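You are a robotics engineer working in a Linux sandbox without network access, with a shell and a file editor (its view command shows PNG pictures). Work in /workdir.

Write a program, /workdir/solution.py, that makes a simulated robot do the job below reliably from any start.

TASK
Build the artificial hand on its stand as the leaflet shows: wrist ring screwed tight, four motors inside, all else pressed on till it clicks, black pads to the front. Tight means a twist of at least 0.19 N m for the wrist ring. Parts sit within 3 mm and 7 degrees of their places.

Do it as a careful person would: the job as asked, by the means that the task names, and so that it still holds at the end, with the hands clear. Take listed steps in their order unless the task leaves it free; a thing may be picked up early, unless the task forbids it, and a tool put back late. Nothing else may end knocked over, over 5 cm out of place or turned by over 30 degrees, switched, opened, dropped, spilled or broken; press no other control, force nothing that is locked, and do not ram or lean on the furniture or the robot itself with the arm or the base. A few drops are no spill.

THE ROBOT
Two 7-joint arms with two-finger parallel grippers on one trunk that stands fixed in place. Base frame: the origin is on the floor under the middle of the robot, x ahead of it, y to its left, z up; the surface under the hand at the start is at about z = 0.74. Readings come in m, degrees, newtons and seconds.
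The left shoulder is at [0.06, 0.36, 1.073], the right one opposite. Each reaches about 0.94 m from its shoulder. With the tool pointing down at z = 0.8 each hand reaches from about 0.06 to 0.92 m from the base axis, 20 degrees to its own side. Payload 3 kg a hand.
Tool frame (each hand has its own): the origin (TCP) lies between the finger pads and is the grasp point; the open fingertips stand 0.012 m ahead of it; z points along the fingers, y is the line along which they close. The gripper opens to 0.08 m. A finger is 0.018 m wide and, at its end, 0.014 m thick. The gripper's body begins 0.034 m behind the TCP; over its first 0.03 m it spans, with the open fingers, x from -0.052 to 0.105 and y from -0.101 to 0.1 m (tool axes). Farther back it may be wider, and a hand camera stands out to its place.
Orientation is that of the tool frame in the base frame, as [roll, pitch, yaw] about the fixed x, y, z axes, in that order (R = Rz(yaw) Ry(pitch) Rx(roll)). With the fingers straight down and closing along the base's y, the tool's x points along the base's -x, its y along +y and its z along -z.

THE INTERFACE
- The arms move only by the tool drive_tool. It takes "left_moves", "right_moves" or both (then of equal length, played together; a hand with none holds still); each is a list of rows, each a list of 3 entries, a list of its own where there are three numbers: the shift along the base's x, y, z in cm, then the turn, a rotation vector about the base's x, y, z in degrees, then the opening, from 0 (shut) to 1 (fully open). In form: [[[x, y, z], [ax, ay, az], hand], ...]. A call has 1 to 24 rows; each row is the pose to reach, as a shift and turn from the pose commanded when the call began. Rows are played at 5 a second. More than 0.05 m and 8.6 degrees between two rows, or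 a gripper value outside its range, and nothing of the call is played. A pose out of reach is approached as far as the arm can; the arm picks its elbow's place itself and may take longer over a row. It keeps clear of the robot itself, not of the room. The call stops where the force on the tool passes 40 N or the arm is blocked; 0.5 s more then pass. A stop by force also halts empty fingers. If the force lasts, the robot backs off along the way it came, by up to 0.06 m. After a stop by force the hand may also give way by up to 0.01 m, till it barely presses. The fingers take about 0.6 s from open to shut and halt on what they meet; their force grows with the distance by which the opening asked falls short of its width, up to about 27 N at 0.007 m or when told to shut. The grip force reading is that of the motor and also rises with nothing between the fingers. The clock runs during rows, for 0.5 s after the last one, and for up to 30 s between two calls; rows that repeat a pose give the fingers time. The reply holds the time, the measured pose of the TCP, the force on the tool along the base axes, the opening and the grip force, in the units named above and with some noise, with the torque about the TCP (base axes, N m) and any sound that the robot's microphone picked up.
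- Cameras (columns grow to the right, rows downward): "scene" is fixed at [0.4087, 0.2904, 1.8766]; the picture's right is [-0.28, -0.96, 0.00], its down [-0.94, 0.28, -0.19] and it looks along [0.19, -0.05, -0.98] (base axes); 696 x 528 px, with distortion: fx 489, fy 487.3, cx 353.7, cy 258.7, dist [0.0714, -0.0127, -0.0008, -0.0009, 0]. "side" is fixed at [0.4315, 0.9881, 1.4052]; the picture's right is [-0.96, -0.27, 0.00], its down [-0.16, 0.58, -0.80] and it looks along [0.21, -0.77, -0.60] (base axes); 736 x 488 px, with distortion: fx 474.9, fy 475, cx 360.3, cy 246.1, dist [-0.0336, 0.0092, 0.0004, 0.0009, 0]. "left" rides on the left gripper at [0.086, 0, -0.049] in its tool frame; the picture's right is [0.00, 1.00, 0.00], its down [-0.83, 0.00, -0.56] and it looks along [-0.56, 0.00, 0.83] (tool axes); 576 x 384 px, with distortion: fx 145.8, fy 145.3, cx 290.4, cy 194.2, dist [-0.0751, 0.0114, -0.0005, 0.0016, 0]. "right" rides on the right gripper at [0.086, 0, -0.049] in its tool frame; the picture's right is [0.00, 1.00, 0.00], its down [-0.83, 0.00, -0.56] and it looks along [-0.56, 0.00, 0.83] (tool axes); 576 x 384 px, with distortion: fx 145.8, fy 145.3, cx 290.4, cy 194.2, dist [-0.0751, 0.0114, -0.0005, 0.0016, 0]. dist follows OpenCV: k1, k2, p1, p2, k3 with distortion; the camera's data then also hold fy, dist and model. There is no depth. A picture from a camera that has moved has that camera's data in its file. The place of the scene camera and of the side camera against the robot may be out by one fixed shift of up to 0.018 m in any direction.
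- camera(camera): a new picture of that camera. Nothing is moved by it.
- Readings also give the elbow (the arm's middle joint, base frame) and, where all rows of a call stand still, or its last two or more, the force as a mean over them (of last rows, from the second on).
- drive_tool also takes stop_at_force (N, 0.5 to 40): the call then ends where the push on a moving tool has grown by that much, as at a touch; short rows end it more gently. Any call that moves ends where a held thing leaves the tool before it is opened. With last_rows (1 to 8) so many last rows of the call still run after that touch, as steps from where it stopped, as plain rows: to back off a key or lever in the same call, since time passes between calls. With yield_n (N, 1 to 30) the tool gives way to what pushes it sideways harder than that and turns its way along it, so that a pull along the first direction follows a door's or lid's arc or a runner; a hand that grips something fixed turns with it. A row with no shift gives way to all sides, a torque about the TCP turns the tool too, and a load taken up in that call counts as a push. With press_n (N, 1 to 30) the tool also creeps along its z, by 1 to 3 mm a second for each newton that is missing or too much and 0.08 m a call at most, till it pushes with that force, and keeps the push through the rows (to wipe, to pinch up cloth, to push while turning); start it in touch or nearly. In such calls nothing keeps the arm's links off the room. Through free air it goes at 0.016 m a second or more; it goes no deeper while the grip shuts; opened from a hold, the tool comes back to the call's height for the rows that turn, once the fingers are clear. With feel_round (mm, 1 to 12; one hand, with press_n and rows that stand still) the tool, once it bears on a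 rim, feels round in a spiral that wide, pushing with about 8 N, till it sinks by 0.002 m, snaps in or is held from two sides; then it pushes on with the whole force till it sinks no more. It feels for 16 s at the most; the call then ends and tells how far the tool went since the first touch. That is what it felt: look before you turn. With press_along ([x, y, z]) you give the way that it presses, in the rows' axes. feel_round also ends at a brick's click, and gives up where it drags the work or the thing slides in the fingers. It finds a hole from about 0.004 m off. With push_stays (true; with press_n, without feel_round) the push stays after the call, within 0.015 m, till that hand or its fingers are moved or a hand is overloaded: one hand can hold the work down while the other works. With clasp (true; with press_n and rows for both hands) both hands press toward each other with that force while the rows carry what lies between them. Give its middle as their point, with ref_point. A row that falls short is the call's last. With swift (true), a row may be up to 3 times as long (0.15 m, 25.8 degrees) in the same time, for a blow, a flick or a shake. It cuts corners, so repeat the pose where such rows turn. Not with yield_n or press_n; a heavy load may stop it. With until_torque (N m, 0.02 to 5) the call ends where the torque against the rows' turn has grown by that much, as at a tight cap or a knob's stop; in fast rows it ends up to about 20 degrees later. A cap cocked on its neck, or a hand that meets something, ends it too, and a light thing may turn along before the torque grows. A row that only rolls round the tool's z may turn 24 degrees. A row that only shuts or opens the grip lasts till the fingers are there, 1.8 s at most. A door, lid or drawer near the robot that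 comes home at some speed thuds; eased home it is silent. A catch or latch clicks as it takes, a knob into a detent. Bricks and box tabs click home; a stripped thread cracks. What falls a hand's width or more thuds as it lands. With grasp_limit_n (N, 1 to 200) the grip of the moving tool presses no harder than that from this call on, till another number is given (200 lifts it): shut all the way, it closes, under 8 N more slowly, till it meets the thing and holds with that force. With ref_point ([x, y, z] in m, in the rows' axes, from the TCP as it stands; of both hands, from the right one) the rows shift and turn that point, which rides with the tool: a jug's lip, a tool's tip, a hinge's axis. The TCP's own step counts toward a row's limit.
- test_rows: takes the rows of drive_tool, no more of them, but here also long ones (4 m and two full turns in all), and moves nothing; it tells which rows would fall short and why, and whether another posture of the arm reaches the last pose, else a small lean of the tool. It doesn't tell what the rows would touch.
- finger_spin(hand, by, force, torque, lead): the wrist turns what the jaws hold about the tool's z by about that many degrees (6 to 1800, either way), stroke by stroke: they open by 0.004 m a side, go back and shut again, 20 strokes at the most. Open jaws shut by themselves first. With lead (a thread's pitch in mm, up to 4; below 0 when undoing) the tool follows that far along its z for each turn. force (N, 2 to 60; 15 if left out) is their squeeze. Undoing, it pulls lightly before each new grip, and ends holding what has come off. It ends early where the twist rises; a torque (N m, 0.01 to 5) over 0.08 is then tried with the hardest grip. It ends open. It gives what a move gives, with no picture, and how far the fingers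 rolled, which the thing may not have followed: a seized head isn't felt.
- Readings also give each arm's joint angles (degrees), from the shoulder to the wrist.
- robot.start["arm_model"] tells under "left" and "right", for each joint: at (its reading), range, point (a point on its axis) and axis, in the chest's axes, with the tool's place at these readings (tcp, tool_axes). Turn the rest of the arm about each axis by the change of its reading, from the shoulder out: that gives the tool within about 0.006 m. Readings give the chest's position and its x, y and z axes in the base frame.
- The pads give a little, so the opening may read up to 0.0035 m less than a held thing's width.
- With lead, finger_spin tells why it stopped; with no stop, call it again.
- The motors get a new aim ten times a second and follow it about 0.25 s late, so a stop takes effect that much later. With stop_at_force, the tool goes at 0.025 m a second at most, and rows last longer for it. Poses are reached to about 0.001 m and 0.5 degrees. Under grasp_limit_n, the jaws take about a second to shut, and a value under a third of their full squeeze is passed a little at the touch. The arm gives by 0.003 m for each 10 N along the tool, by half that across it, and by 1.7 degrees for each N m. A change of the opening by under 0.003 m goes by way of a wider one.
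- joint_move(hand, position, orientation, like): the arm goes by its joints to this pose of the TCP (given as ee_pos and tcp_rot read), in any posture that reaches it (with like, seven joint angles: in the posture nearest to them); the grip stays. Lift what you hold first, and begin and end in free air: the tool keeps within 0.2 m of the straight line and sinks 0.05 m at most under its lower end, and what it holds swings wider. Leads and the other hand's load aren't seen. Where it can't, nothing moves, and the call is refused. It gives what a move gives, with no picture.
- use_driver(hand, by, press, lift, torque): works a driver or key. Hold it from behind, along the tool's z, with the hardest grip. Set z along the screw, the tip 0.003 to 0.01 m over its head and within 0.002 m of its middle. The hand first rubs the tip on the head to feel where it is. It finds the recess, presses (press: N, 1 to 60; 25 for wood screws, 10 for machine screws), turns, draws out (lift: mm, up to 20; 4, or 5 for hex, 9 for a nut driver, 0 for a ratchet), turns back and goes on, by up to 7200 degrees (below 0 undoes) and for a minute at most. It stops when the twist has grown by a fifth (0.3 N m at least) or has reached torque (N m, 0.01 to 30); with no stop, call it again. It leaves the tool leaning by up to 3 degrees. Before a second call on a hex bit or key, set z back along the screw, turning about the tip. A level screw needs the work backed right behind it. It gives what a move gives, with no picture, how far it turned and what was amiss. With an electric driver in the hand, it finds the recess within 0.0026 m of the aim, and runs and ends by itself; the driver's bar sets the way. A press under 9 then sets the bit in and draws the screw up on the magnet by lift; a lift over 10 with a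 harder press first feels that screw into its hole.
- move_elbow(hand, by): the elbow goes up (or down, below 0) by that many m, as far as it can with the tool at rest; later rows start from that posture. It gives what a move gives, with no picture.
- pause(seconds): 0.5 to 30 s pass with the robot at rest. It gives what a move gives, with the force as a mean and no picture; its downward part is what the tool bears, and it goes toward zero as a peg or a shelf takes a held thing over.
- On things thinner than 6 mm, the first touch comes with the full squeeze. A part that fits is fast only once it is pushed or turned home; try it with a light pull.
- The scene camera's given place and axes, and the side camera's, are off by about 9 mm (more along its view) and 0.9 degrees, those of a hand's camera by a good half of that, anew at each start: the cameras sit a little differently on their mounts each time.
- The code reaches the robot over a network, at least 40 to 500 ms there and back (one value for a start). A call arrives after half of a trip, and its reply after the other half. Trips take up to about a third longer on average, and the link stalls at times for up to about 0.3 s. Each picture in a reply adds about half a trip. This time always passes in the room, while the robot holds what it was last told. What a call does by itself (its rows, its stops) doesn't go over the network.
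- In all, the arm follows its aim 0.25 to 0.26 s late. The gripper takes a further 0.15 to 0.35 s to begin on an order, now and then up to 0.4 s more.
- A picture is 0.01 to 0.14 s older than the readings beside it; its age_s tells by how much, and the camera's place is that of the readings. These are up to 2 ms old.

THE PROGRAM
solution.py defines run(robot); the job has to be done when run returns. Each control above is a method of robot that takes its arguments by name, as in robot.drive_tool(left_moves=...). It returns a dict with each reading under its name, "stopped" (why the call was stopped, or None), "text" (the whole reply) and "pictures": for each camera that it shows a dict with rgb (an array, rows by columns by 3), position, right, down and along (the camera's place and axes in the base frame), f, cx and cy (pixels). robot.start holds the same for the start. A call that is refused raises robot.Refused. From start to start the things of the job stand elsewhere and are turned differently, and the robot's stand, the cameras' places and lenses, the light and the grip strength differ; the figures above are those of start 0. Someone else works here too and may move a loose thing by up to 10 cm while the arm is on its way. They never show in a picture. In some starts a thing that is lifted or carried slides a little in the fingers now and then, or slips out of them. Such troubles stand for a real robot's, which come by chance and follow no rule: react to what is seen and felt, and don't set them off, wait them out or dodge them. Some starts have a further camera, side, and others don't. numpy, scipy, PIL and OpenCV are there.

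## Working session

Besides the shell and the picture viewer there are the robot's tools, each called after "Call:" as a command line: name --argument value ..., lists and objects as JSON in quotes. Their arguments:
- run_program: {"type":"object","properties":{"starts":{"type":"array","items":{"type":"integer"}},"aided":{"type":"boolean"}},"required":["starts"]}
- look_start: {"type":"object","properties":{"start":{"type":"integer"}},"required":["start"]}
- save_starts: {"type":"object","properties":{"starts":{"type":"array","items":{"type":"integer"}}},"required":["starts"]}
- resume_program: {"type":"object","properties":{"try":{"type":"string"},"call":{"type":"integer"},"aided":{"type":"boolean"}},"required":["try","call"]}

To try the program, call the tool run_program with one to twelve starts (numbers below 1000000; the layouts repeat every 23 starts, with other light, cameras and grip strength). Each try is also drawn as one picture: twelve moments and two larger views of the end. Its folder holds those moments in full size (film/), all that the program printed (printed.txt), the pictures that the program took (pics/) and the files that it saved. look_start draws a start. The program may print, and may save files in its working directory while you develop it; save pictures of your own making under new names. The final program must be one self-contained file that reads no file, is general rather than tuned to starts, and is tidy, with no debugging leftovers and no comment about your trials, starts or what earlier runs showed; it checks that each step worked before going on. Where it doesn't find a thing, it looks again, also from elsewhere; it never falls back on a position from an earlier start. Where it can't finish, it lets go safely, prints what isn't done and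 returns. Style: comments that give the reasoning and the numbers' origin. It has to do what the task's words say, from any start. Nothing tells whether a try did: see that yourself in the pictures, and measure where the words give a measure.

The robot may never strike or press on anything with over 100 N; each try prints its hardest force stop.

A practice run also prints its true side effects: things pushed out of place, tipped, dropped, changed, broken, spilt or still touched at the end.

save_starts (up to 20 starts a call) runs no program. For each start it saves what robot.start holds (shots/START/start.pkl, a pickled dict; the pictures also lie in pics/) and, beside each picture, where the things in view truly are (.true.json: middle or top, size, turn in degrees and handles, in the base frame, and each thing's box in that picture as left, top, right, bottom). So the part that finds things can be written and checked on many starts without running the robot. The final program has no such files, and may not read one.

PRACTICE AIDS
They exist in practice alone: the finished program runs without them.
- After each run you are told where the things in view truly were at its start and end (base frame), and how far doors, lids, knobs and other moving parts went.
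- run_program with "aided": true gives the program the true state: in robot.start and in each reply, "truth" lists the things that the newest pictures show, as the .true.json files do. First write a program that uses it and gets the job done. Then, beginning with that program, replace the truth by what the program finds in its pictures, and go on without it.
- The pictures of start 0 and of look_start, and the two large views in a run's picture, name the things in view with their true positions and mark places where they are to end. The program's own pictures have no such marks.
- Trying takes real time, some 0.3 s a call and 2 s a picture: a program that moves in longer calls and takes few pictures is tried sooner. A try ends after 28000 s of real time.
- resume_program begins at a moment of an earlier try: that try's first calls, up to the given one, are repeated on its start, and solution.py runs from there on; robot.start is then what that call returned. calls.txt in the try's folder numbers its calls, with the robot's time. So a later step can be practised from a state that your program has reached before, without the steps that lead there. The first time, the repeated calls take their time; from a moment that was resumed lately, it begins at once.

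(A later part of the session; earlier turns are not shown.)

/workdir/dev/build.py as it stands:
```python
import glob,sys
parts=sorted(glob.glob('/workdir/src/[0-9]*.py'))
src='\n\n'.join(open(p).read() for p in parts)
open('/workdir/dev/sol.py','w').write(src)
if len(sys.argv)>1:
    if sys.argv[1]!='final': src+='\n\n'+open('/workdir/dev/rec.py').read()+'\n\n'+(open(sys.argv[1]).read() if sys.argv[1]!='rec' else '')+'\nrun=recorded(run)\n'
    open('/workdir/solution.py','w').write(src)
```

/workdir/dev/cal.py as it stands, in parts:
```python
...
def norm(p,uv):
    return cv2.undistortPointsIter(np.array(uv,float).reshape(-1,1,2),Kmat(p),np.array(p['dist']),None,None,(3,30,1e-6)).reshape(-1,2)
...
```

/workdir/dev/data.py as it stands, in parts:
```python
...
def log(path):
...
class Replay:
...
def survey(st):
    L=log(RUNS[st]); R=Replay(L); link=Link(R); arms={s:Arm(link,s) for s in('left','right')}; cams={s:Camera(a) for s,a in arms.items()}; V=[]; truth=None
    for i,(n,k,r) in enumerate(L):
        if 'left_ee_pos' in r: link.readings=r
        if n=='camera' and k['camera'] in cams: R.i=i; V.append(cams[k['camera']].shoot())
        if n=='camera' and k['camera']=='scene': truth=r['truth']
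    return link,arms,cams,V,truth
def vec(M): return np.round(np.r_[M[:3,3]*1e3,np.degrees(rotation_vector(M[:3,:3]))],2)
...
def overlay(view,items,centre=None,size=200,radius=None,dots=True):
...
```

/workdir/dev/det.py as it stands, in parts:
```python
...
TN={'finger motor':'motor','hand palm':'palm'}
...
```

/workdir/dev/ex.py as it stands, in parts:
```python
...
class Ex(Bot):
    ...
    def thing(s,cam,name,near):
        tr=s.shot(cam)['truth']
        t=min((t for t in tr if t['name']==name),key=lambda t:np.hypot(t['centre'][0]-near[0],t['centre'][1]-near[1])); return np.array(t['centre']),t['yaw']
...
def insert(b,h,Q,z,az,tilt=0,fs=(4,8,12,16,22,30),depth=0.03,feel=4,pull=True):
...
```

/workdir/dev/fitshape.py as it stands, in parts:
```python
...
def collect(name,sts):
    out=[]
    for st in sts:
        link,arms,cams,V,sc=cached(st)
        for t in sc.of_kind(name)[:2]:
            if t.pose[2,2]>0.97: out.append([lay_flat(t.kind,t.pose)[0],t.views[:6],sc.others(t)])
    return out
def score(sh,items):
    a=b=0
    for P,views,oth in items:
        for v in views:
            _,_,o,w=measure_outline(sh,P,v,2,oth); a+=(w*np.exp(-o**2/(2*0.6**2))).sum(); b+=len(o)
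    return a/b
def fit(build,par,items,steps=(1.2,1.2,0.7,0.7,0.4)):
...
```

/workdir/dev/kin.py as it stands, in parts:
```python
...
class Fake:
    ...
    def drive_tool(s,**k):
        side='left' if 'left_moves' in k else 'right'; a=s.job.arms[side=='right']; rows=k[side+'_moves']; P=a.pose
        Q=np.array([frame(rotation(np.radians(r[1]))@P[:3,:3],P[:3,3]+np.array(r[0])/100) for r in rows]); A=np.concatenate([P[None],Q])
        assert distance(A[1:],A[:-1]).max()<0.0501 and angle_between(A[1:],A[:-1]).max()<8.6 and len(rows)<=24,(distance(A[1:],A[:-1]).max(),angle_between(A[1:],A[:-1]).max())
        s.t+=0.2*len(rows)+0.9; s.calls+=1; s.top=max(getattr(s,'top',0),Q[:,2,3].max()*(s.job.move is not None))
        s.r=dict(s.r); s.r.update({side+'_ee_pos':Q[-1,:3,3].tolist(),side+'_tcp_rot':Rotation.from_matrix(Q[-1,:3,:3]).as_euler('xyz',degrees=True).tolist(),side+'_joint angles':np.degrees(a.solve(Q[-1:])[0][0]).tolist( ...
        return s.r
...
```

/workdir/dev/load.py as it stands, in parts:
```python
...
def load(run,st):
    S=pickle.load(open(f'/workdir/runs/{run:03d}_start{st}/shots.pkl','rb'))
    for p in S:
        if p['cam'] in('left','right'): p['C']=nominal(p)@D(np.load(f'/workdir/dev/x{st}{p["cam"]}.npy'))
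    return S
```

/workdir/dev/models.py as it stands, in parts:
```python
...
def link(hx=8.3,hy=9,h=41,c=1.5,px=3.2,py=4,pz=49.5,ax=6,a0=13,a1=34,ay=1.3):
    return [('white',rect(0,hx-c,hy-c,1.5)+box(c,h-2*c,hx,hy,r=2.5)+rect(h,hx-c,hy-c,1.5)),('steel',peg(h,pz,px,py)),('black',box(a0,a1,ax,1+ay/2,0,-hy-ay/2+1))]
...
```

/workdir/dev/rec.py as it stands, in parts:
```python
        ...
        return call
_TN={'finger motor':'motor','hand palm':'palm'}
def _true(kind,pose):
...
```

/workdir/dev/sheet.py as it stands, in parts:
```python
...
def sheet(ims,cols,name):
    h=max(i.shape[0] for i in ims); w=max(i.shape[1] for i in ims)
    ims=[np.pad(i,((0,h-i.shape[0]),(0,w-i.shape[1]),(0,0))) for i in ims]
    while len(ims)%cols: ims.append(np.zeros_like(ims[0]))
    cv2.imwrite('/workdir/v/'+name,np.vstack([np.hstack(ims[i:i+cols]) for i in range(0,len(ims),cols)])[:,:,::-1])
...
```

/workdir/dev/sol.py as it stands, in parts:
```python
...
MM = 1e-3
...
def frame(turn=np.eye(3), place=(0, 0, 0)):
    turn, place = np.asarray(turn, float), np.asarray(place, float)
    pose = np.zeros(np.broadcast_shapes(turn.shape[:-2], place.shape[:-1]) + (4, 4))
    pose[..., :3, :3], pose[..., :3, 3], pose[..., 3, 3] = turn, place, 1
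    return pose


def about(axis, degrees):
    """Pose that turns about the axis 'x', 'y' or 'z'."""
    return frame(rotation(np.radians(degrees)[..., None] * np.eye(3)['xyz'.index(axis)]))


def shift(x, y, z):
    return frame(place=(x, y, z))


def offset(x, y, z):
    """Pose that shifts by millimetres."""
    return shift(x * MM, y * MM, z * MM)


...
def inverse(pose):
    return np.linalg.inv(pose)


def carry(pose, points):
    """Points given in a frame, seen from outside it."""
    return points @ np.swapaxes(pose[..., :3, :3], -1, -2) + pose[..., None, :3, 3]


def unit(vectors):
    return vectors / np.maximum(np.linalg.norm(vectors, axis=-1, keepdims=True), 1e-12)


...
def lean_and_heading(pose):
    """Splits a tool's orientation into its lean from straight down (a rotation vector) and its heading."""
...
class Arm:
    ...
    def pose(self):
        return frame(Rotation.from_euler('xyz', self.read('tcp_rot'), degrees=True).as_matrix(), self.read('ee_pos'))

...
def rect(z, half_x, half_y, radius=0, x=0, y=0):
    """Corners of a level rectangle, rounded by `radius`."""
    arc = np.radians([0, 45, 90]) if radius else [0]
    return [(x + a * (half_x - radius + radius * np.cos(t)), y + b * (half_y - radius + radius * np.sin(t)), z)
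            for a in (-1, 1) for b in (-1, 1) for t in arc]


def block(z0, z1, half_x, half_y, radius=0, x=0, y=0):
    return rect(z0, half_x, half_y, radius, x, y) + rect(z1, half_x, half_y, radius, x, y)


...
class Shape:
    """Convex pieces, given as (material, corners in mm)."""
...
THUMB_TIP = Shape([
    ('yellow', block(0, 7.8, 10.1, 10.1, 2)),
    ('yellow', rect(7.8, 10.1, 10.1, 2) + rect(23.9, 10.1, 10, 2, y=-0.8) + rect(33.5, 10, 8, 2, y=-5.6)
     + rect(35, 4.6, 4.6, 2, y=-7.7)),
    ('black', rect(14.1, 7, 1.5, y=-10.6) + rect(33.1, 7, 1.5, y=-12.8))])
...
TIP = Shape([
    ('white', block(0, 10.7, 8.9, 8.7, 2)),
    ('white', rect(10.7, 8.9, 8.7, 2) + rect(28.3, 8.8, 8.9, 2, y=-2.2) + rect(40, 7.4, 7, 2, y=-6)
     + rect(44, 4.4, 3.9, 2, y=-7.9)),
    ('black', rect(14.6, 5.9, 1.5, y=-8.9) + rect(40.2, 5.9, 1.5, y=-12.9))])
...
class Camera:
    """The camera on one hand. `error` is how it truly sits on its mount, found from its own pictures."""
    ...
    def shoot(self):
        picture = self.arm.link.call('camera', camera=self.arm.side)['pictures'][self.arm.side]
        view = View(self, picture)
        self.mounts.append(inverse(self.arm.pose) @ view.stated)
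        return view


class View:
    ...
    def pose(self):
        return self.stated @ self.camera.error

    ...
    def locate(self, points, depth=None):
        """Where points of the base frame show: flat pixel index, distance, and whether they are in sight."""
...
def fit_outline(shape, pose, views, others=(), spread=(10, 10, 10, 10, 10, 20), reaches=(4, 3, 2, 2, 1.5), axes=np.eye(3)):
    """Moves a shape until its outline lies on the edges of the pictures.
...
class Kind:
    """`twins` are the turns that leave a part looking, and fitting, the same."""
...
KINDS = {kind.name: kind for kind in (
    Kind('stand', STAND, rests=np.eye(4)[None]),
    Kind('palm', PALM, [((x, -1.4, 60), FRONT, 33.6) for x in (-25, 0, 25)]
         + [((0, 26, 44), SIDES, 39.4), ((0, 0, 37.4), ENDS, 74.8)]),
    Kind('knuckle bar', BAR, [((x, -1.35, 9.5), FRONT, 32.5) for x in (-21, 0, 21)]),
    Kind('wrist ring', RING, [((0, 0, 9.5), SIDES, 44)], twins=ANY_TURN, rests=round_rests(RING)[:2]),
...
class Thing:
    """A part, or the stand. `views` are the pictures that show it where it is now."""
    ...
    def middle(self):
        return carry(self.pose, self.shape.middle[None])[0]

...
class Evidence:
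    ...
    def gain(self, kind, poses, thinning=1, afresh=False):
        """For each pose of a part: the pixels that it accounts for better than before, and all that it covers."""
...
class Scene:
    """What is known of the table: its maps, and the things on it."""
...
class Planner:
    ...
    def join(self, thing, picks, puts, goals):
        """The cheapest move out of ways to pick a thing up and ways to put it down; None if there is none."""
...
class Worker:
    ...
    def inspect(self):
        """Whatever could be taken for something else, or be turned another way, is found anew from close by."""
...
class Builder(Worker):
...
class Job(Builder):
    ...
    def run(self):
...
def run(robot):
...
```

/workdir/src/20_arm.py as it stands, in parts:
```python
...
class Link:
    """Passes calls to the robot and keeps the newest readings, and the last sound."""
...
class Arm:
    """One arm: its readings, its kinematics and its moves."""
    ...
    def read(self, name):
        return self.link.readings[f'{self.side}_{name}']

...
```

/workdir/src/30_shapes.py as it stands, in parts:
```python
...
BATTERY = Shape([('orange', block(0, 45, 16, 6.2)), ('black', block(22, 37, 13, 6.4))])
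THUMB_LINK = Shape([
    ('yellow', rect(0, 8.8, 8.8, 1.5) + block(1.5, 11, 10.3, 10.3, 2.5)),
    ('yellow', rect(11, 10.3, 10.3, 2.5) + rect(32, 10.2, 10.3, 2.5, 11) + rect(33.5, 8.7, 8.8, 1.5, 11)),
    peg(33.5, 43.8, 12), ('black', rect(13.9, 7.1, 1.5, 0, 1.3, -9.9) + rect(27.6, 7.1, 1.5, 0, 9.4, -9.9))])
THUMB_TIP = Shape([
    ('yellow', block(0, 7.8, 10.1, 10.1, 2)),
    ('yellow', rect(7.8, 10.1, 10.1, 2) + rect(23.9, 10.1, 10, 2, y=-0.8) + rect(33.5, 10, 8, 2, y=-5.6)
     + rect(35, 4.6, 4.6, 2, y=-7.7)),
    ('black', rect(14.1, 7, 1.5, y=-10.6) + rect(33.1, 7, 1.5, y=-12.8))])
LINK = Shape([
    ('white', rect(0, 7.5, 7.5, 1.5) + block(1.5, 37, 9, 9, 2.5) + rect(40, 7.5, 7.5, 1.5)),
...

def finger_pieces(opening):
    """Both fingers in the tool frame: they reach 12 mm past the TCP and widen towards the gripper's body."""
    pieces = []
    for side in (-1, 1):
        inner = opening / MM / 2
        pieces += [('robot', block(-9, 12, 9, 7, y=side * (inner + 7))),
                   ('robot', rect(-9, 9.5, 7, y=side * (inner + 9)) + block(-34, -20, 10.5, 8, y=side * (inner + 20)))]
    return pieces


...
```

```bash
cd /workdir/dev; cat > run.py <<'E'
"loading a full run"
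from data import *
def states(path):
    out=[]
    with open(path+'/states.pkl','rb') as f:
        while True:
            try: out.append(pickle.load(f))
            except (EOFError,pickle.UnpicklingError): return out
class Run:
    def __init__(s,tag):
        s.path=sorted(glob.glob(f'/workdir/runs/{tag}*'))[0]; s.L=L=log(s.path); s.S=states(s.path)
        R=Replay(L); s.link=link=Link(R); s.arms={h:Arm(link,h) for h in('left','right')}; s.cams={h:Camera(a) for h,a in s.arms.items()}; s.V={}
        for i,(n,k,r) in enumerate(L):
            if 'left_ee_pos' in r: link.readings=r
            if n=='camera' and k['camera'] in s.cams: R.i=i; s.V[i]=s.cams[k['camera']].shoot()
        if s.S:
            for c,e,col in zip(s.cams.values(),s.S[0]['err'],s.S[0]['col']): c.error=e; c.table_colour=col
    def scene(s,n):
        c=[x for x in s.S if x['n']<=n][-1]; sc=Scene(); sc.things=[Thing(Kind('leaflet',Shape([('any',c['leaf'][0])]),rests=np.eye(4)[None]),c['leaf'][1])]
        for name,P,b in c['things']: t=Thing(KINDS[name],P); t.built=b; sc.things.append(t)
        sc.beyond,sc.top,sc.floor=s.S[0]['maps']; return sc
    def tool(s,i,h):
        r=s.L[i][2]; return frame(Rotation.from_euler('xyz', r[h+'_tcp_rot'], degrees=True).as_matrix(), r[h+'_ee_pos'])
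    def crop(s,i,scale=4,box=(236,170,346,300)):
        im=s.V[i].rgb[box[1]:box[3],box[0]:box[2]]; im=cv2.resize(im,None,fx=scale,fy=scale,interpolation=cv2.INTER_CUBIC); im=np.clip(255*(im/255.)**0.7,0,255).astype(np.uint8)
        cv2.putText(im,str(i),(2,14),0,0.5,(255,255,0),1); return im
E
python - <<'E'
from run import *
R=Run('022')
sheet([R.crop(i,2,(226,130,356,290)) for i in (99,114,146,160,241,347,349,363,392,401,407,430,378,443,495)],5,'a.png')
E
```

```text
(no output)
```

View /workdir/v/a.png

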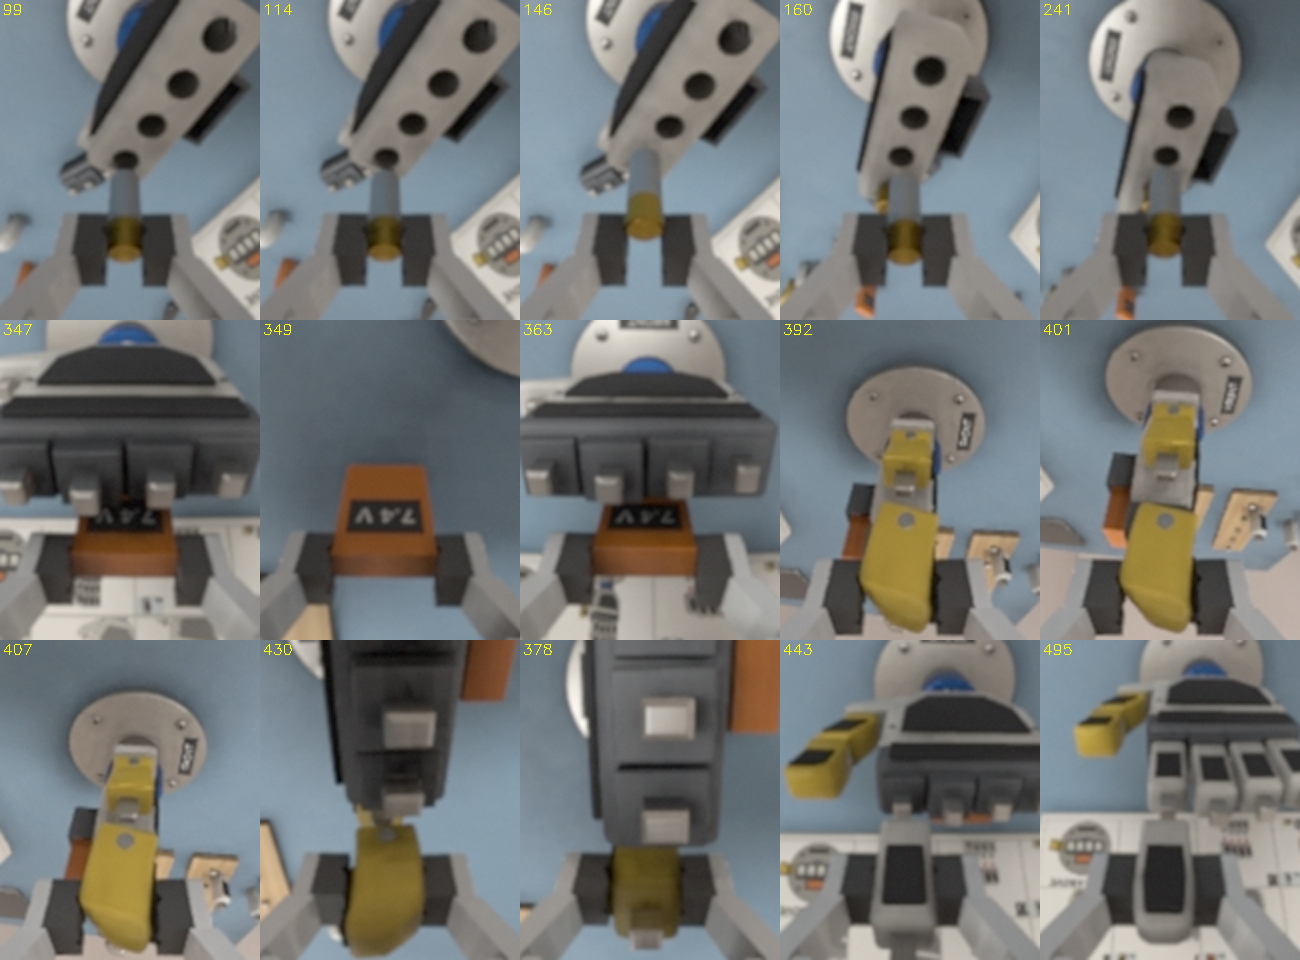

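```bash
cd /workdir/dev; sed -i "s/_TN={'finger motor':'motor','hand palm':'palm'}/_TN={'finger motor':'motor','hand palm':'palm','thumb end':'thumb tip'}/" rec.py; sed -i "s/^TN={'finger motor':'motor','hand palm':'palm'}/TN={'finger motor':'motor','hand palm':'palm','thumb end':'thumb tip'}/" det.py; python - <<'E'
from run import *
R=Run('022')
names=set()
for i,(n,k,r) in enumerate(R.L):
    for t in r.get('truth') or []:
        names.add(t['name'])
        if t['name']=='thumb end' and n=='camera' and (i<60 or 383<i<440): print(i,t)
print(names)
t=[t for t in R.scene(383).things if t.kind.name=='thumb tip'][0]; print(vec(t.pose),t.middle)
ims=[]
for i,v in R.V.items():
    _,sp,seen=v.locate(t.middle[None])
    if seen[0] and sp[0]<0.25 and i<390: ims+= [overlay(v,[(t.shape,t.pose)],size=200,dots=d) for d in (0,1)]
sheet(ims[:18],6,'a.png')
E
```

```text
{'thumb link', 'hand palm', 'finger link', 'finger motor', 'wrist ring', 'knuckle bar', 'fingertip'}
[ 688.7  -251.38  740.46    4.81    2.52 -100.46] [ 0.6861 -0.2523  0.7579]
```

View /workdir/v/a.png

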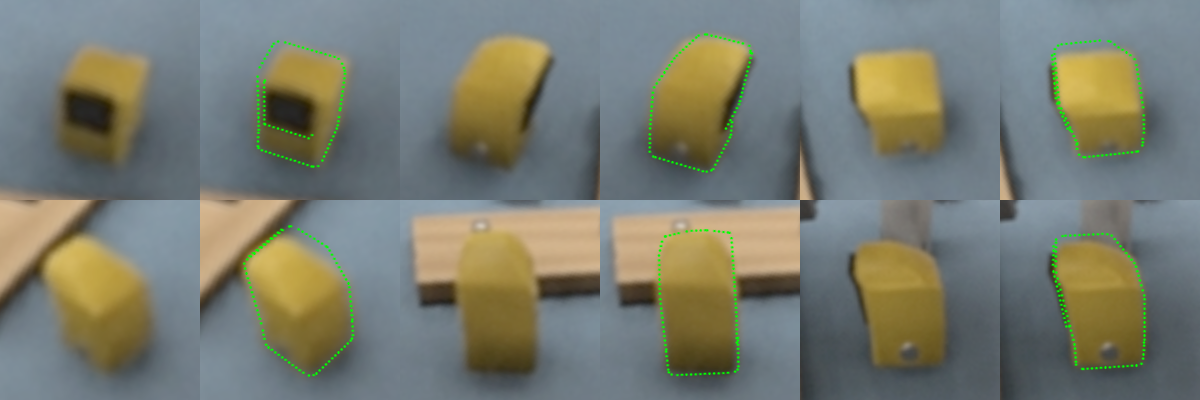

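```bash
cd /workdir/dev; cat fitshape.py; python - <<'E'
from run import *
R=Run('022')
t=[t for t in R.scene(440).things if t.kind.name=='thumb tip'][0]; print(vec(t.pose),t.middle)
ims=[]
for i,v in R.V.items():
    _,sp,seen=v.locate(t.middle[None])
    if seen[0] and sp[0]<0.2 and i>434: ims+= [overlay(v,[(t.shape,t.pose)],size=200,dots=d) for d in (0,1)]
t=[t for t in R.scene(421).things if t.kind.name=='thumb tip'][0]
ims+= [overlay(R.V[424],[(t.shape,t.pose)],size=200,dots=d) for d in (0,1)]
sheet(ims[-18:],6,'a.png')
E
```

```text
from det import *
def collect(name,sts):
    out=[]
    for st in sts:
        link,arms,cams,V,sc=cached(st)
        for t in sc.of_kind(name)[:2]:
            if t.pose[2,2]>0.97: out.append([lay_flat(t.kind,t.pose)[0],t.views[:6],sc.others(t)])
    return out
def score(sh,items):
    a=b=0
    for P,views,oth in items:
        for v in views:
            _,_,o,w=measure_outline(sh,P,v,2,oth); a+=(w*np.exp(-o**2/(2*0.6**2))).sum(); b+=len(o)
    return a/b
def fit(build,par,items,steps=(1.2,1.2,0.7,0.7,0.4)):
    for step in steps:
        sh=build(**par)
        for it in items: it[0]=fit_outline(sh,raised(it[0],(TABLE-it[0][2,3])*(it[0][2,3]<TABLE+0.004)),it[1],it[2],spread=(3,3,0 if it[0][2,3]<TABLE+0.004 else 2,0,0,10),reaches=(3,2,1.5))[0]
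        best=score(sh,items)
        for k in par:
            for s in (step,-step):
                q={**par,k:round(par[k]+s,1)}; v=score(build(**q),items)
                if v>best: best,par=v,q; break
        print('%.3f'%best,par,flush=True)
    return par
if __name__=='__main__':
    def tt(h0=10,z1=9,z2=22,y2=-2,h2=10,z3=33,y3=-6,hx3=8.5,hy3=8,z4=37,y4=-8,h4=5,pz0=12,py0=-10.6,pz1=32,py1=-14,ph=7):
        return Shape([('yellow',block(0,z1,h0,h0,2)),('yellow',rect(z1,h0,h0,2)+rect(z2,h2,h2,2,y=y2)+rect(z3,hx3,hy3,2,y=y3)+rect(z4,h4,h4,2,y=y4)),('black',rect(pz0,ph,1.5,y=py0)+rect(pz1,ph,1.5,y=py1))])
    import inspect
    par={k:v.default for k,v in inspect.signature(tt).parameters.items()}
    items=collect('thumb tip',[0,3,5,6,7,8,9,11,12,13,15,18,19,22]); print(len(items),score(THUMB_TIP,items)); fit(tt,par,items)
[757.06  89.73 862.     0.    -0.   -89.93] [0.755  0.0897 0.8795]
```

View /workdir/v/a.png

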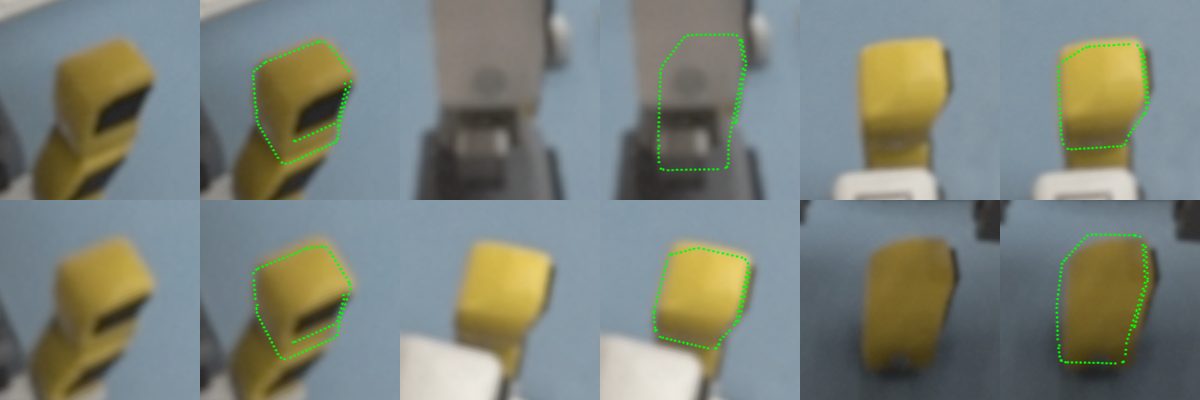

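```bash
cd /workdir/dev; cat > fit2.py <<'E'
from fitshape import *
import inspect
def tt(hx=10,h0=10,z1=9,z2=22,f2=-11,b2=8.5,z3=30,f3=-13,b3=4,z4=35,f4=-13.5,b4=-3,z5=37,f5=-12,b5=-8,hx4=9.5,hx5=8,pz0=15,py0=-10.6,pz1=33,py1=-13.5,ph=7):
    sec=lambda z,f,b,h,r=2: rect(z,h,max((b-f)/2,r),r,y=(f+b)/2)
    return Shape([('yellow',block(0,z1,hx,h0,2)),('yellow',rect(z1,hx,h0,2)+sec(z2,f2,b2,hx)+sec(z3,f3,b3,hx)+sec(z4,f4,b4,hx4)+sec(z5,f5,b5,hx5,1)),('black',rect(pz0,ph,1.5,y=py0)+rect(pz1,ph,1.5,y=py1))])
def ft(hx=8.9,h0=8.8,z1=10,z2=26,f2=-10.5,b2=7,z3=36,f3=-12.5,b3=3.5,z4=42,f4=-13,b4=-2,z5=44,f5=-11.5,b5=-7,hx4=8,hx5=6,pz0=14.6,py0=-8.9,pz1=40.2,py1=-12.9,ph=5.9):
    sec=lambda z,f,b,h,r=2: rect(z,h,max((b-f)/2,r),r,y=(f+b)/2)
    return Shape([('white',block(0,z1,hx,h0,2)),('white',rect(z1,hx,h0,2)+sec(z2,f2,b2,hx)+sec(z3,f3,b3,hx)+sec(z4,f4,b4,hx4)+sec(z5,f5,b5,hx5,1)),('black',rect(pz0,ph,1.5,y=py0)+rect(pz1,ph,1.5,y=py1))])
f,name,old,sts={'t':(tt,'thumb tip',THUMB_TIP,[0,2,3,4,5,6,7,8,9,11,12,13,15,18,19,22]),'f':(ft,'fingertip',TIP,[0,2,3,5,7,8,9,11])}[sys.argv[1]]
par={k:v.default for k,v in inspect.signature(f).parameters.items()}
items=collect(name,sts); print(len(items),score(old,items),score(f(),items),flush=True); fit(f,par,items,(1.2,0.8,0.8,0.5,0.5,0.3))
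E
export OMP_NUM_THREADS=1; (timeout 570 python fit2.py t > /tmp/ft.txt 2>&1 &); timeout 570 python fit2.py f > /tmp/ff.txt 2>&1; sleep 5; cat /tmp/ft.txt /tmp/ff.txt
```

```text
16 0.5838338607698287 0.5016867124449157
0.579 {'hx': 10, 'h0': 10, 'z1': 9, 'z2': 23.2, 'f2': -11, 'b2': 8.5, 'z3': 31.2, 'f3': -14.2, 'b3': 5.2, 'z4': 35, 'f4': -13.5, 'b4': -3, 'z5': 35.8, 'f5': -10.8, 'b5': -6.8, 'hx4': 9.5, 'hx5': 8, 'pz0': 13.8, 'py0': -10.6, 'pz1': 31.8, 'py1': -12.3, 'ph': 7}
0.595 {'hx': 10, 'h0': 10, 'z1': 9, 'z2': 23.2, 'f2': -11, 'b2': 8.5, 'z3': 31.2, 'f3': -14.2, 'b3': 5.2, 'z4': 34.2, 'f4': -13.5, 'b4': -2.2, 'z5': 35.8, 'f5': -10.8, 'b5': -6.0, 'hx4': 9.5, 'hx5': 8, 'pz0': 13.8, 'py0': -10.6, 'pz1': 31.8, 'py1': -13.1, 'ph': 7}
0.594 {'hx': 10, 'h0': 10, 'z1': 9, 'z2': 23.2, 'f2': -11, 'b2': 8.5, 'z3': 31.2, 'f3': -14.2, 'b3': 5.2, 'z4': 34.2, 'f4': -13.5, 'b4': -2.2, 'z5': 35.8, 'f5': -10.8, 'b5': -6.0, 'hx4': 9.5, 'hx5': 8, 'pz0': 13.8, 'py0': -10.6, 'pz1': 31.8, 'py1': -13.1, 'ph': 7}
0.599 {'hx': 10, 'h0': 10, 'z1': 9, 'z2': 23.7, 'f2': -11, 'b2': 8.5, 'z3': 31.2, 'f3': -14.2, 'b3': 5.2, 'z4': 34.2, 'f4': -13.5, 'b4': -1.7, 'z5': 35.8, 'f5': -10.8, 'b5': -6.0, 'hx4': 9.5, 'hx5': 8, 'pz0': 13.8, 'py0': -10.6, 'pz1': 31.8, 'py1': -13.1, 'ph': 7}
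0.599 {'hx': 10, 'h0': 10, 'z1': 9, 'z2': 23.7, 'f2': -11, 'b2': 8.5, 'z3': 31.2, 'f3': -14.2, 'b3': 5.2, 'z4': 34.2, 'f4': -13.5, 'b4': -1.7, 'z5': 35.8, 'f5': -10.8, 'b5': -6.0, 'hx4': 9.5, 'hx5': 8, 'pz0': 14.3, 'py0': -10.6, 'pz1': 31.8, 'py1': -13.1, 'ph': 7}
0.599 {'hx': 10, 'h0': 10, 'z1': 9, 'z2': 23.7, 'f2': -11, 'b2': 8.5, 'z3': 31.2, 'f3': -14.2, 'b3': 5.2, 'z4': 34.2, 'f4': -13.5, 'b4': -1.7, 'z5': 35.8, 'f5': -10.8, 'b5': -6.0, 'hx4': 9.5, 'hx5': 8, 'pz0': 14.3, 'py0': -10.6, 'pz1': 32.1, 'py1': -12.8, 'ph': 7}
16 0.6474791539655461 0.5312984823580744
0.620 {'hx': 8.9, 'h0': 7.6, 'z1': 11.2, 'z2': 26, 'f2': -9.3, 'b2': 7, 'z3': 34.8, 'f3': -11.3, 'b3': 3.5, 'z4': 40.8, 'f4': -13, 'b4': -0.8, 'z5': 42.8, 'f5': -11.5, 'b5': -5.8, 'hx4': 6.8, 'hx5': 4.8, 'pz0': 14.6, 'py0': -8.9, 'pz1': 39.0, 'py1': -12.9, 'ph': 5.9}
0.657 {'hx': 8.9, 'h0': 8.4, 'z1': 10.4, 'z2': 26, 'f2': -9.3, 'b2': 7, 'z3': 34.0, 'f3': -11.3, 'b3': 3.5, 'z4': 40.8, 'f4': -13, 'b4': 0.0, 'z5': 43.6, 'f5': -11.5, 'b5': -5.8, 'hx4': 6.8, 'hx5': 4.0, 'pz0': 14.6, 'py0': -8.9, 'pz1': 39.8, 'py1': -12.9, 'ph': 5.9}
0.660 {'hx': 8.9, 'h0': 8.4, 'z1': 10.4, 'z2': 26, 'f2': -10.1, 'b2': 7, 'z3': 33.2, 'f3': -11.3, 'b3': 3.5, 'z4': 40.8, 'f4': -13, 'b4': 0.0, 'z5': 43.6, 'f5': -11.5, 'b5': -5.8, 'hx4': 6.8, 'hx5': 4.0, 'pz0': 14.6, 'py0': -8.9, 'pz1': 39.8, 'py1': -12.9, 'ph': 5.9}
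0.661 {'hx': 8.9, 'h0': 8.4, 'z1': 10.4, 'z2': 26, 'f2': -10.1, 'b2': 7, 'z3': 33.2, 'f3': -11.3, 'b3': 3.5, 'z4': 40.8, 'f4': -13, 'b4': 0.0, 'z5': 43.6, 'f5': -11.5, 'b5': -5.3, 'hx4': 6.8, 'hx5': 4.0, 'pz0': 14.6, 'py0': -8.9, 'pz1': 39.8, 'py1': -12.9, 'ph': 5.4}
0.664 {'hx': 8.9, 'h0': 8.4, 'z1': 10.4, 'z2': 26, 'f2': -9.6, 'b2': 7, 'z3': 33.2, 'f3': -11.3, 'b3': 3.5, 'z4': 40.8, 'f4': -13, 'b4': 0.0, 'z5': 43.6, 'f5': -11.5, 'b5': -4.8, 'hx4': 6.8, 'hx5': 4.0, 'pz0': 14.6, 'py0': -8.9, 'pz1': 40.3, 'py1': -12.9, 'ph': 5.4}
0.678 {'hx': 8.6, 'h0': 8.4, 'z1': 10.7, 'z2': 26.3, 'f2': -9.6, 'b2': 7.3, 'z3': 33.5, 'f3': -11.6, 'b3': 3.8, 'z4': 40.8, 'f4': -13, 'b4': 0.3, 'z5': 43.6, 'f5': -11.2, 'b5': -4.8, 'hx4': 6.8, 'hx5': 4.3, 'pz0': 14.3, 'py0': -8.9, 'pz1': 40.3, 'py1': -13.2, 'ph': 5.1}
```

```bash
cd /workdir; python - <<'E'
p='src/30_shapes.py'; s=open(p).read()
a=s.index("THUMB_TIP = Shape(["); b=s.index("LINK = Shape([\n    ('white', rect(0, 7.5")
s=s[:a]+'''THUMB_TIP = Shape([
    ('yellow', block(0, 9, 10, 10, 2)),
    ('yellow', rect(9, 10, 10, 2) + rect(23.7, 10, 9.75, 2, y=-1.25) + rect(31.2, 10, 9.7, 2, y=-4.5)
     + rect(34.2, 9.5, 5.9, 2, y=-7.6) + rect(35.8, 8, 2.4, 1, y=-8.4)),
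    ('black', rect(14.3, 7, 1.5, y=-10.6) + rect(32.1, 7, 1.5, y=-12.8))])
'''+s[b:]
a=s.index("TIP = Shape([\n    ('white', block(0, 10.7"); b=s.index("\n\ndef finger_pieces")
s=s[:a]+'''TIP = Shape([
    ('white', block(0, 10.7, 8.7, 8.5, 2)),
    ('white', rect(10.7, 8.7, 8.5, 2) + rect(26.3, 8.7, 8.5, 2, y=-1.2) + rect(33.5, 8.6, 7.7, 2, y=-3.9)
     + rect(40.8, 6.8, 6.6, 2, y=-6.4) + rect(43.6, 4.3, 3.2, 1, y=-8)),
    ('black', rect(14.3, 5.3, 1.5, y=-8.9) + rect(40.3, 5.3, 1.5, y=-13.2))])
'''+s[b:]
open(p,'w').write(s)
E
python dev/build.py; ls runs; du -sh runs; cd dev; python - <<'E'
from data import *
for path in sorted(glob.glob('/workdir/runs/0[01]*')):
    try: L=log(path)
    except Exception as e: continue
    if 'start' not in path or int(path.split('/')[-1][:3])>16: continue
    rd=L[0][2]; prev={}
    for i,(n,k,r) in enumerate(L):
        if 'left_ee_pos' in r: rd=r
        if n!='camera' or not r.get('truth'): continue
        for h in ('left','right'):
            if rd[h+'_gripper_force']<10: prev.pop(h,None); continue
            T=frame(Rotation.from_euler('xyz', rd[h+'_tcp_rot'], degrees=True).as_matrix(), rd[h+'_ee_pos'])
            for t in r['truth']:
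                c=carry(inverse(T),np.array([t['centre']]))[0]*1e3
                if np.linalg.norm(c)<45:
                    if h in prev and (np.abs(c-prev[h][0]).max()>1.8 or abs(t['tilt']-prev[h][1])>2): print(path[-14:],i,h,t['name'],prev[h][0].round(1),prev[h][1],'->',c.round(1),t['tilt'],'tool lean %.0f'%np.degrees(np.linalg.norm(lean_and_heading(T)[0])))
                    prev[h]=(c,t['tilt'])
E
```

```text
003_start0
004_start0
005_start0
005_start3
006_start0
006_start3
007_start0
008_start0
009_start0
010_start0
011_start0
012_start23
013_start23
014_start23
015_start23
016_start0
017_start1
017_start2
018_start0
018_start10
018_start11
018_start12
018_start3
018_start4
018_start5
018_start6
018_start7
018_start8
018_start9
019_start13
019_start14
019_start15
019_start16
019_start17
019_start18
019_start19
019_start20
019_start21
019_start22
020_start2
021_start2
022_start2
992M	runs
```

```bash
cd /workdir/dev; cat > slides.py <<'E'
from data import *
for path in sorted(p for a in sys.argv[1:] for p in glob.glob(f'/workdir/runs/{a}*')):
    try: L=log(path)
    except Exception as e: continue
    rd=L[0][2]; prev={}; cnt=0
    for i,(n,k,r) in enumerate(L):
        if 'left_ee_pos' in r: rd=r
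        if not r.get('truth'): continue
        for h in ('left','right'):
            if rd[h+'_gripper_force']<10 or rd[h+'_width']<0.005: prev.pop(h,None); continue
            T=frame(Rotation.from_euler('xyz', rd[h+'_tcp_rot'], degrees=True).as_matrix(), rd[h+'_ee_pos'])
            cs=[(carry(inverse(T),np.array([t['centre']]))[0]*1e3,t) for t in r['truth']]; c,t=min(cs,key=lambda x:np.linalg.norm(x[0]-[0,0,8]))
            if np.linalg.norm(c)<45:
                cnt+=1; lean=np.degrees(np.linalg.norm(lean_and_heading(T)[0]))
                if h in prev and prev[h][3]==t['name'] and (np.abs(c-prev[h][0]).max()>1.8 or abs(t['tilt']-prev[h][1])>2.5+abs(lean-prev[h][2])): print(path[-12:],i,n[:5],{a:b for a,b in k.items() if 'moves' not in a and 'along' not in a},h,t['name'],prev[h][0].round(1),prev[h][1],'->',c.round(1),t['tilt'],'tool lean %.0f'%lean,str(r.get('stopped'))[:60])
                prev[h]=(c,t['tilt'],lean,t['name'])
    print(path[-12:],cnt)
E
python slides.py 00 010 011 012 013 014 015 016 021 022 | head -60
```

```text
s/021_start2 189 drive {} left hand palm [ 4.3 -9.5 37.2] 0 -> [ 3.8 -9.7 37.2] 34 tool lean 14 None
s/021_start2 190 drive {} left hand palm [ 3.8 -9.7 37.2] 34 -> [ 5.1 -9.7 37.1] 0 tool lean 20 None
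s/021_start2 238
s/022_start2 117 drive {'press_n': 5, 'feel_round': 4} left finger motor [-1.5 -0.2 18.3] 10 -> [-2.7  0.2 18.4] 4 tool lean 10 None
s/022_start2 149 drive {'press_n': 5, 'feel_round': 4} left finger motor [ 9.2 -0.1 18.7] 10 -> [10.9 -0.1 19.4] 1 tool lean 9 stopped in row 4 (left hand): it sank and bears again, or is
s/022_start2 178 drive {'press_n': 5, 'feel_round': 4} left finger motor [-0.5  0.4 20. ] 10 -> [-1.4  0.5 18.5] 14 tool lean 10 stopped in row 4 (left hand): it sank and bears again, or is
s/022_start2 184 drive {'press_n': 5, 'feel_round': 4} left finger motor [-0.9  0.8 18.6] 14 -> [ 0.1 -0.5 19.3] 10 tool lean 11 stopped in row 4 (left hand): it sank and bears again, or is
s/022_start2 190 drive {'press_n': 5, 'feel_round': 4} left finger motor [-0.3  0.1 18.4] 11 -> [ 0.1  0.5 18.2] 5 tool lean 10 stopped in row 4 (left hand): it sank and bears again, or is
s/022_start2 224 drive {'press_n': 5, 'feel_round': 4} left finger motor [-0.6  0.6 19.2] 11 -> [ 0.1 -0.2 18.5] 5 tool lean 11 stopped in row 4 (left hand): it sank and bears again, or is
s/022_start2 258 drive {'press_n': 5, 'feel_round': 4} left finger motor [-0.7  0.4 17.8] 9 -> [-2.6 -0.1 18.6] 4 tool lean 9 None
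s/022_start2 264 drive {'press_n': 5, 'feel_round': 4} left finger motor [-1.9 -0.5 18.6] 5 -> [-1.3  0.3 17.9] 8 tool lean 9 None
s/022_start2 270 drive {'press_n': 5, 'feel_round': 4} left finger motor [-1.7  0.6 18.8] 8 -> [-2.1 -0.5 17.9] 3 tool lean 9 stopped in row 4 (left hand): it sank and bears again, or is
s/022_start2 290 drive {'press_n': 5, 'feel_round': 4} left finger motor [ 2.7  0.  18.7] 0 -> [ 2.3 -0.4 18. ] 3 tool lean 1 stopped in row 4 (left hand): it sank and bears again, or is
s/022_start2 364 drive {} left knuckle bar [25.1  0.1 27.8] 0 -> [26.3  0.1 18.5] 0 tool lean 9 None
s/022_start2 365 drive {'stop_at_force': 3} left knuckle bar [26.3  0.1 18.5] 0 -> [25.9  0.2 14.9] 0 tool lean 9 stopped in row 3 (left hand): the force on the tool changed 
s/022_start2 376 drive {} left thumb link [-1.1 -0.3  8.1] 0 -> [-0.4 -0.4  7.5] 30 tool lean 11 None
s/022_start2 377 drive {} left thumb link [-0.4 -0.4  7.5] 30 -> [-0.7  0.5  7.3] 1 tool lean 20 None
s/022_start2 550 drive {} left fingertip [-0.8  0.7 13.4] 1 -> [ 0.1  0.3 12.9] 25 tool lean 3 None
s/022_start2 551 drive {} left fingertip [ 0.1  0.3 12.9] 25 -> [-0.5  0.8 13. ] 1 tool lean 22 None
s/022_start2 248
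```

```bash
cd /workdir; ls runs/022_start2 | head -20; cp -n solution.py runs/022_start2/solution.py; rm -rf runs/00[3-9]_* runs/01[0-6]_*; cd dev; cat > replay.py <<'E'
"runs the program that made a try against the try's logged replies"
import sys,os,glob,types,pickle,numpy as np
sys.path.insert(0,'/workdir/dev')
from data import log
class End(BaseException): pass
class Tape:
    class Refused(Exception): pass
    def __init__(s,L,stop=None): s.L=L; s.start=L[0][2]; s.n=0; s.stop=stop or len(L)-1
    def __getattr__(s,name):
        def call(**k):
            if s.n>=s.stop: raise End
            s.n+=1; n,kk,r=s.L[s.n]
            if n!=name: print('DIVERGED',s.n,n,name); raise End
            return r
        return call
def load(tag,own=True):
    path=sorted(glob.glob(f'/workdir/runs/{tag}*'))[0]
    src=open(path+'/solution.py' if own else '/workdir/dev/sol.py').read().split('import pickle, time as _time')[0]
    m=types.ModuleType('m'); exec(compile(src,'m','exec'),m.__dict__); return m,log(path)
def play(m,L,stop=None):
    T=m.tape=Tape(L,stop); job=m.job=m.Job(T)
    try: job.run()
    except End: pass
    except m.Trouble as t: print('trouble',t)
    return job
E
cat > t.py <<'E'
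from replay import *
out=[]
m,L=load('022')
old=m.Builder.regard_held; oldp=m.Builder.pick
def pick(s,mv):
    oldp(s,mv); mv.first=mv.held; mv.grip_n=m.tape.n-1; mv.table=mv.thing.pose@mv.twin
def rh(s):
    mv=s.move
    if mv.first is not None: out.append(dict(n=m.tape.n+1,side=mv.arm.side,kind=mv.thing.kind.name,held=mv.first,grip_n=mv.grip_n,table=mv.table,things=[(t.kind.name,t.pose) for t in s.scene.things[1:]])); mv.first=None
    return old(s)
m.Builder.regard_held=rh; m.Builder.pick=pick
play(m,L); pickle.dump(out,open('/tmp/held022.pkl','wb')); print(len(out))
E
OMP_NUM_THREADS=1 python t.py | tail -3
```

```text
calls.txt
film
film.png
log.pkl
pics
printed.txt
solution.py
states.pkl
trace.txt
battery: the battery has shifted too far in the fingers
thumb tip: the thumb tip did not go home
29
```

```bash
cd /workdir/dev; cat > bench.py <<'E'
from run import *
from det import TN
R=Run('022'); recs=pickle.load(open('/tmp/held022.pkl','rb')); beyond=R.S[0]['maps'][0]
cases=[]
for r in recs:
    v=R.V[r['n']]; kind=KINDS[r['kind']]; tool=v.tool; held=r['held']
    seen=inverse(R.tool(r['grip_n'],r['side']))@r['table']; d=seen@inverse(held); mv=vec(d); held2=offset(mv[0],0,mv[2])@about('y',mv[4])@held
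    tr=[t for t in R.L[r['n']][2]['truth'] if TN.get(t['name'],t['name'])==kind.name]; mid=lambda h:carry(h,kind.shape.middle[None])[0]
    true=held2
    if tr:
        c=min((carry(inverse(tool),np.array([t['centre']]))[0] for t in tr),key=lambda c:np.linalg.norm(c-mid(held)))
        true=shift(*(c-mid(held)))@held
    things=[Thing(KINDS[n],P) for n,P in r['things']]
    cases.append(dict(n=r['n'],view=v,kind=kind,true=true,held=held,held2=held2,things=things,has=bool(tr)))
def err(c,h): return ((carry(h,c['kind'].shape.middle[None])-carry(c['true'],c['kind'].shape.middle[None]))[0]*1e3).round(1)
def evidence(c):
    sc=Scene(); sc.things=c['things']; sc.beyond=beyond; return sc.evidence([c['view']])[0]
if __name__=='__main__':
    for c in cases:
        v,kind,tool=c['view'],c['kind'],c['view'].tool; e=evidence(c); row=[]
        g=tool[2,:3]*[1,0,1]; g=-unit(g)
        for s in (-8,-4,0,4,8,12):
            P=tool@shift(*(g*s*MM))@c['true']
            P2,sup=fit_outline(kind.shape,P,[v],c['things'],axes=tool[:3,:3],spread=(0.3,0.5,0.7,0.5,0.5,0.5),reaches=(3,2,2)); gain,area=e.gain(kind,P2[None])[:,0]
            row.append('%4.1f %.2f %4.0f'%(err(c,inverse(tool)@P2)[2],sup,gain))
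        print(c['n'],kind.name[:11].ljust(11),'*'*c['has'],err(c,c['held']),err(c,c['held2']),' | '.join(row),'area %.0f'%area)
E
OMP_NUM_THREADS=1 python bench.py
```

```text
66 wrist ring  * [1.6 0.1 0.5] [1.6 0.1 0.3] -8.1 0.08  314 | -3.2 0.14  416 |  0.6 0.82  579 |  4.2 0.23  492 |  7.6 0.12  326 | 12.0 0.08  169 area 1027
86 palm        * [ 1.8  0.3 -1.3] [ 1.6  0.3 -0.1] -7.3 0.33  747 | -4.3 0.34  625 |  0.4 0.71  944 |  3.3 0.30  682 |  7.7 0.33  572 | 11.2 0.27  497 area 2846
99 motor       * [0.  0.7 1.3] [-1.3  0.7  0.6] -7.9 0.04   21 | -4.0 0.01   51 | -0.2 0.30   93 |  4.0 0.12   58 |  7.9 0.31   23 | 12.0 0.40  -27 area 123
114 motor       * [1.2 0.4 0.5] [ 0.7  0.4 -1. ] -8.0 0.04   17 | -4.0 0.02   35 | -0.0 0.44   76 |  4.0 0.22   55 |  7.8 0.32   24 | 12.1 0.41  -27 area 121
146 motor       * [-9.2 -0.2  0.3] [-8.5 -0.2  0.3] -8.0 0.29   13 | -3.9 0.40   74 |  0.0 0.60  113 |  4.2 0.49   65 |  8.4 0.54    1 | 12.2 0.44  -32 area 185
160 motor       * [2.2 0.6 1.7] [0.8 0.6 0.3] -8.0 0.04   30 | -4.0 0.03   54 |  0.1 0.28   98 |  4.0 0.15   77 |  7.8 0.33   57 | 12.1 0.38   10 area 119
175 motor       * [ 1.  -0.3 -0.6] [ 1.8 -0.3 -1.4] -8.0 0.02   39 | -3.9 0.05   62 | -0.0 0.35  115 |  4.0 0.26   85 |  8.0 0.30   61 | 12.1 0.30    9 area 131
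206 motor       * [ 0.3 -0.4  0.1] [ 0.1 -0.4 -0.5] -8.0 0.06   38 | -4.0 0.01   75 |  0.2 0.41  119 |  4.0 0.25   87 |  8.1 0.31   51 | 12.2 0.39   -0 area 132
221 motor       * [ 0.9 -0.5 -0.3] [ 1.1 -0.5 -0.1] -8.0 0.03   40 | -4.1 0.02   78 |  0.0 0.25  116 |  4.0 0.24   89 |  8.1 0.23   48 | 12.1 0.28    1 area 123
241 motor       * [-0.3 -0.3  0. ] [ 0.1 -0.3 -0.4] -8.0 0.03   33 | -4.0 0.03   80 | -0.1 0.30  124 |  4.0 0.26   89 |  8.0 0.32   55 | 12.1 0.33  -13 area 128
255 motor       * [1.3 0.2 1.3] [0.8 0.2 0.2] -8.1 0.03   23 | -4.1 0.03   53 |  0.2 0.20  114 |  4.0 0.12   92 |  8.0 0.28   59 | 12.2 0.24   22 area 125
287 motor       * [-2.4  0.2  1.1] [-1.4  0.2  0.2] -8.1 0.04   36 | -4.0 0.02   64 |  0.1 0.32  117 |  4.0 0.24   86 |  8.1 0.31   45 | 12.0 0.35    2 area 138
303 knuckle bar * [ 0.6 -0.3 -1.1] [ 0.4 -0.3 -0.5] -7.4 0.21  123 | -3.9 0.36  349 | -0.5 0.54  527 |  3.4 0.19  606 |  7.4 0.11  395 | 11.1 0.05  390 area 2112
318 knuckle bar * [0.8 0.2 1.2] [0.8 0.2 0.6] -8.1 0.14 -242 | -4.4 0.19 -152 |  0.4 0.46  242 |  3.7 0.20  142 |  8.0 0.08   21 | 12.1 0.12  -22 area 2693
332 battery      [ 0.2  0.  -0.4] [0. 0. 0.] -7.3 0.56  105 | -4.2 0.68  136 | -0.9 0.83  187 |  3.9 0.58  147 |  7.9 0.55  146 | 11.8 0.52  134 area 592
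347 battery      [-0.4  0.   1.2] [0. 0. 0.] -7.6 0.35 -395 | -3.8 0.32 -223 | -0.4 0.59  -47 |  4.2 0.24 -113 |  8.6 0.36 -212 | 12.2 0.24 -222 area 458
363 battery      [ 1.2  0.  -0.1] [0. 0. 0.] -7.9 0.29 -202 | -3.7 0.33  -71 | -0.3 0.69  128 |  4.4 0.43   77 |  7.9 0.37   29 | 12.6 0.41  -91 area 560
378 thumb link  * [ 0.8 -0.4 -1. ] [-0.5 -0.4 -0.4] -7.8 0.32   10 | -3.8 0.30  109 |  0.1 0.43  147 |  3.6 0.16   92 |  7.3 0.22   98 | 11.3 0.08  102 area 399
392 thumb tip    [-0.3  0.   0.6] [0. 0. 0.] -8.4 0.15  203 | -3.8 0.26  304 | -1.0 0.44  372 |  4.2 0.40  266 |  7.3 0.41  175 | 11.8 0.29  140 area 712
430 thumb tip    [ 0.2  0.  -0.3] [0. 0. 0.] -8.1 0.40  192 | -3.7 0.42  272 | -0.1 0.54  332 |  3.7 0.34  350 |  8.0 0.39  291 | 11.9 0.30  240 area 670
443 finger link * [-0.5  0.1  0.9] [-1.1  0.1  0.7] -8.4 0.26 -141 | -3.9 0.34  -15 |  0.5 0.53   90 |  4.2 0.37  -76 |  8.1 0.38 -134 | 12.1 0.24 -231 area 754
456 finger link * [ 0.8 -0.1 -0.9] [ 1.1 -0.1 -0.3] -7.5 0.27   -8 | -3.4 0.41   11 |  0.1 0.64    9 |  3.9 0.50   23 |  7.9 0.45   30 | 10.6 0.42    8 area 749
468 finger link * [2.  0.1 0.3] [ 0.3  0.1 -0.2] -7.1 0.30  -25 | -3.4 0.39   -3 |  0.2 0.63   16 |  3.7 0.40   -0 |  6.8 0.35  -17 | 10.5 0.39  -13 area 749
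481 finger link * [-1.   0.2 -0.4] [-0.8  0.2  0.2] -7.8 0.37  217 | -3.6 0.42  256 | -0.2 0.62  284 |  4.2 0.48  249 |  7.7 0.37  232 | 11.2 0.25  198 area 377
495 fingertip   * [-1.6 -0.4  0.6] [-0.9 -0.4  0.9] -7.5 0.31  -86 | -3.8 0.32  -21 |  0.2 0.67   51 |  3.7 0.50    5 |  8.6 0.44  -92 | 11.7 0.38 -143 area 597
508 fingertip   * [ 2.3 -0.5  0.1] [ 1.7 -0.5 -0.2] -7.4 0.19   27 | -3.1 0.37   22 |  0.1 0.51   51 |  3.9 0.39   38 |  7.5 0.35   12 | 11.0 0.43    1 area 616
521 fingertip   * [ 1.2 -0.4 -1.2] [ 2.  -0.4 -1. ] -7.4 0.19    9 | -3.7 0.42  -23 | -0.3 0.56   18 |  3.8 0.38   17 |  7.4 0.35   -3 | 11.0 0.33  -17 area 623
535 fingertip   * [-0.4 -0.4 -0.2] [-0.3 -0.4  0.4] -7.6 0.33  213 | -4.2 0.37  233 |  0.2 0.59  279 |  3.9 0.30  230 |  7.9 0.26  154 | 12.0 0.18   75 area 746
552 fingertip   * [-1.3  0.6  1.7] [0.  0.6 0.3] -7.4 0.38  232 | -3.6 0.43  263 | -0.1 0.54  298 |  3.7 0.39  276 |  7.3 0.35  251 | 10.5 0.37  228 area 407
```

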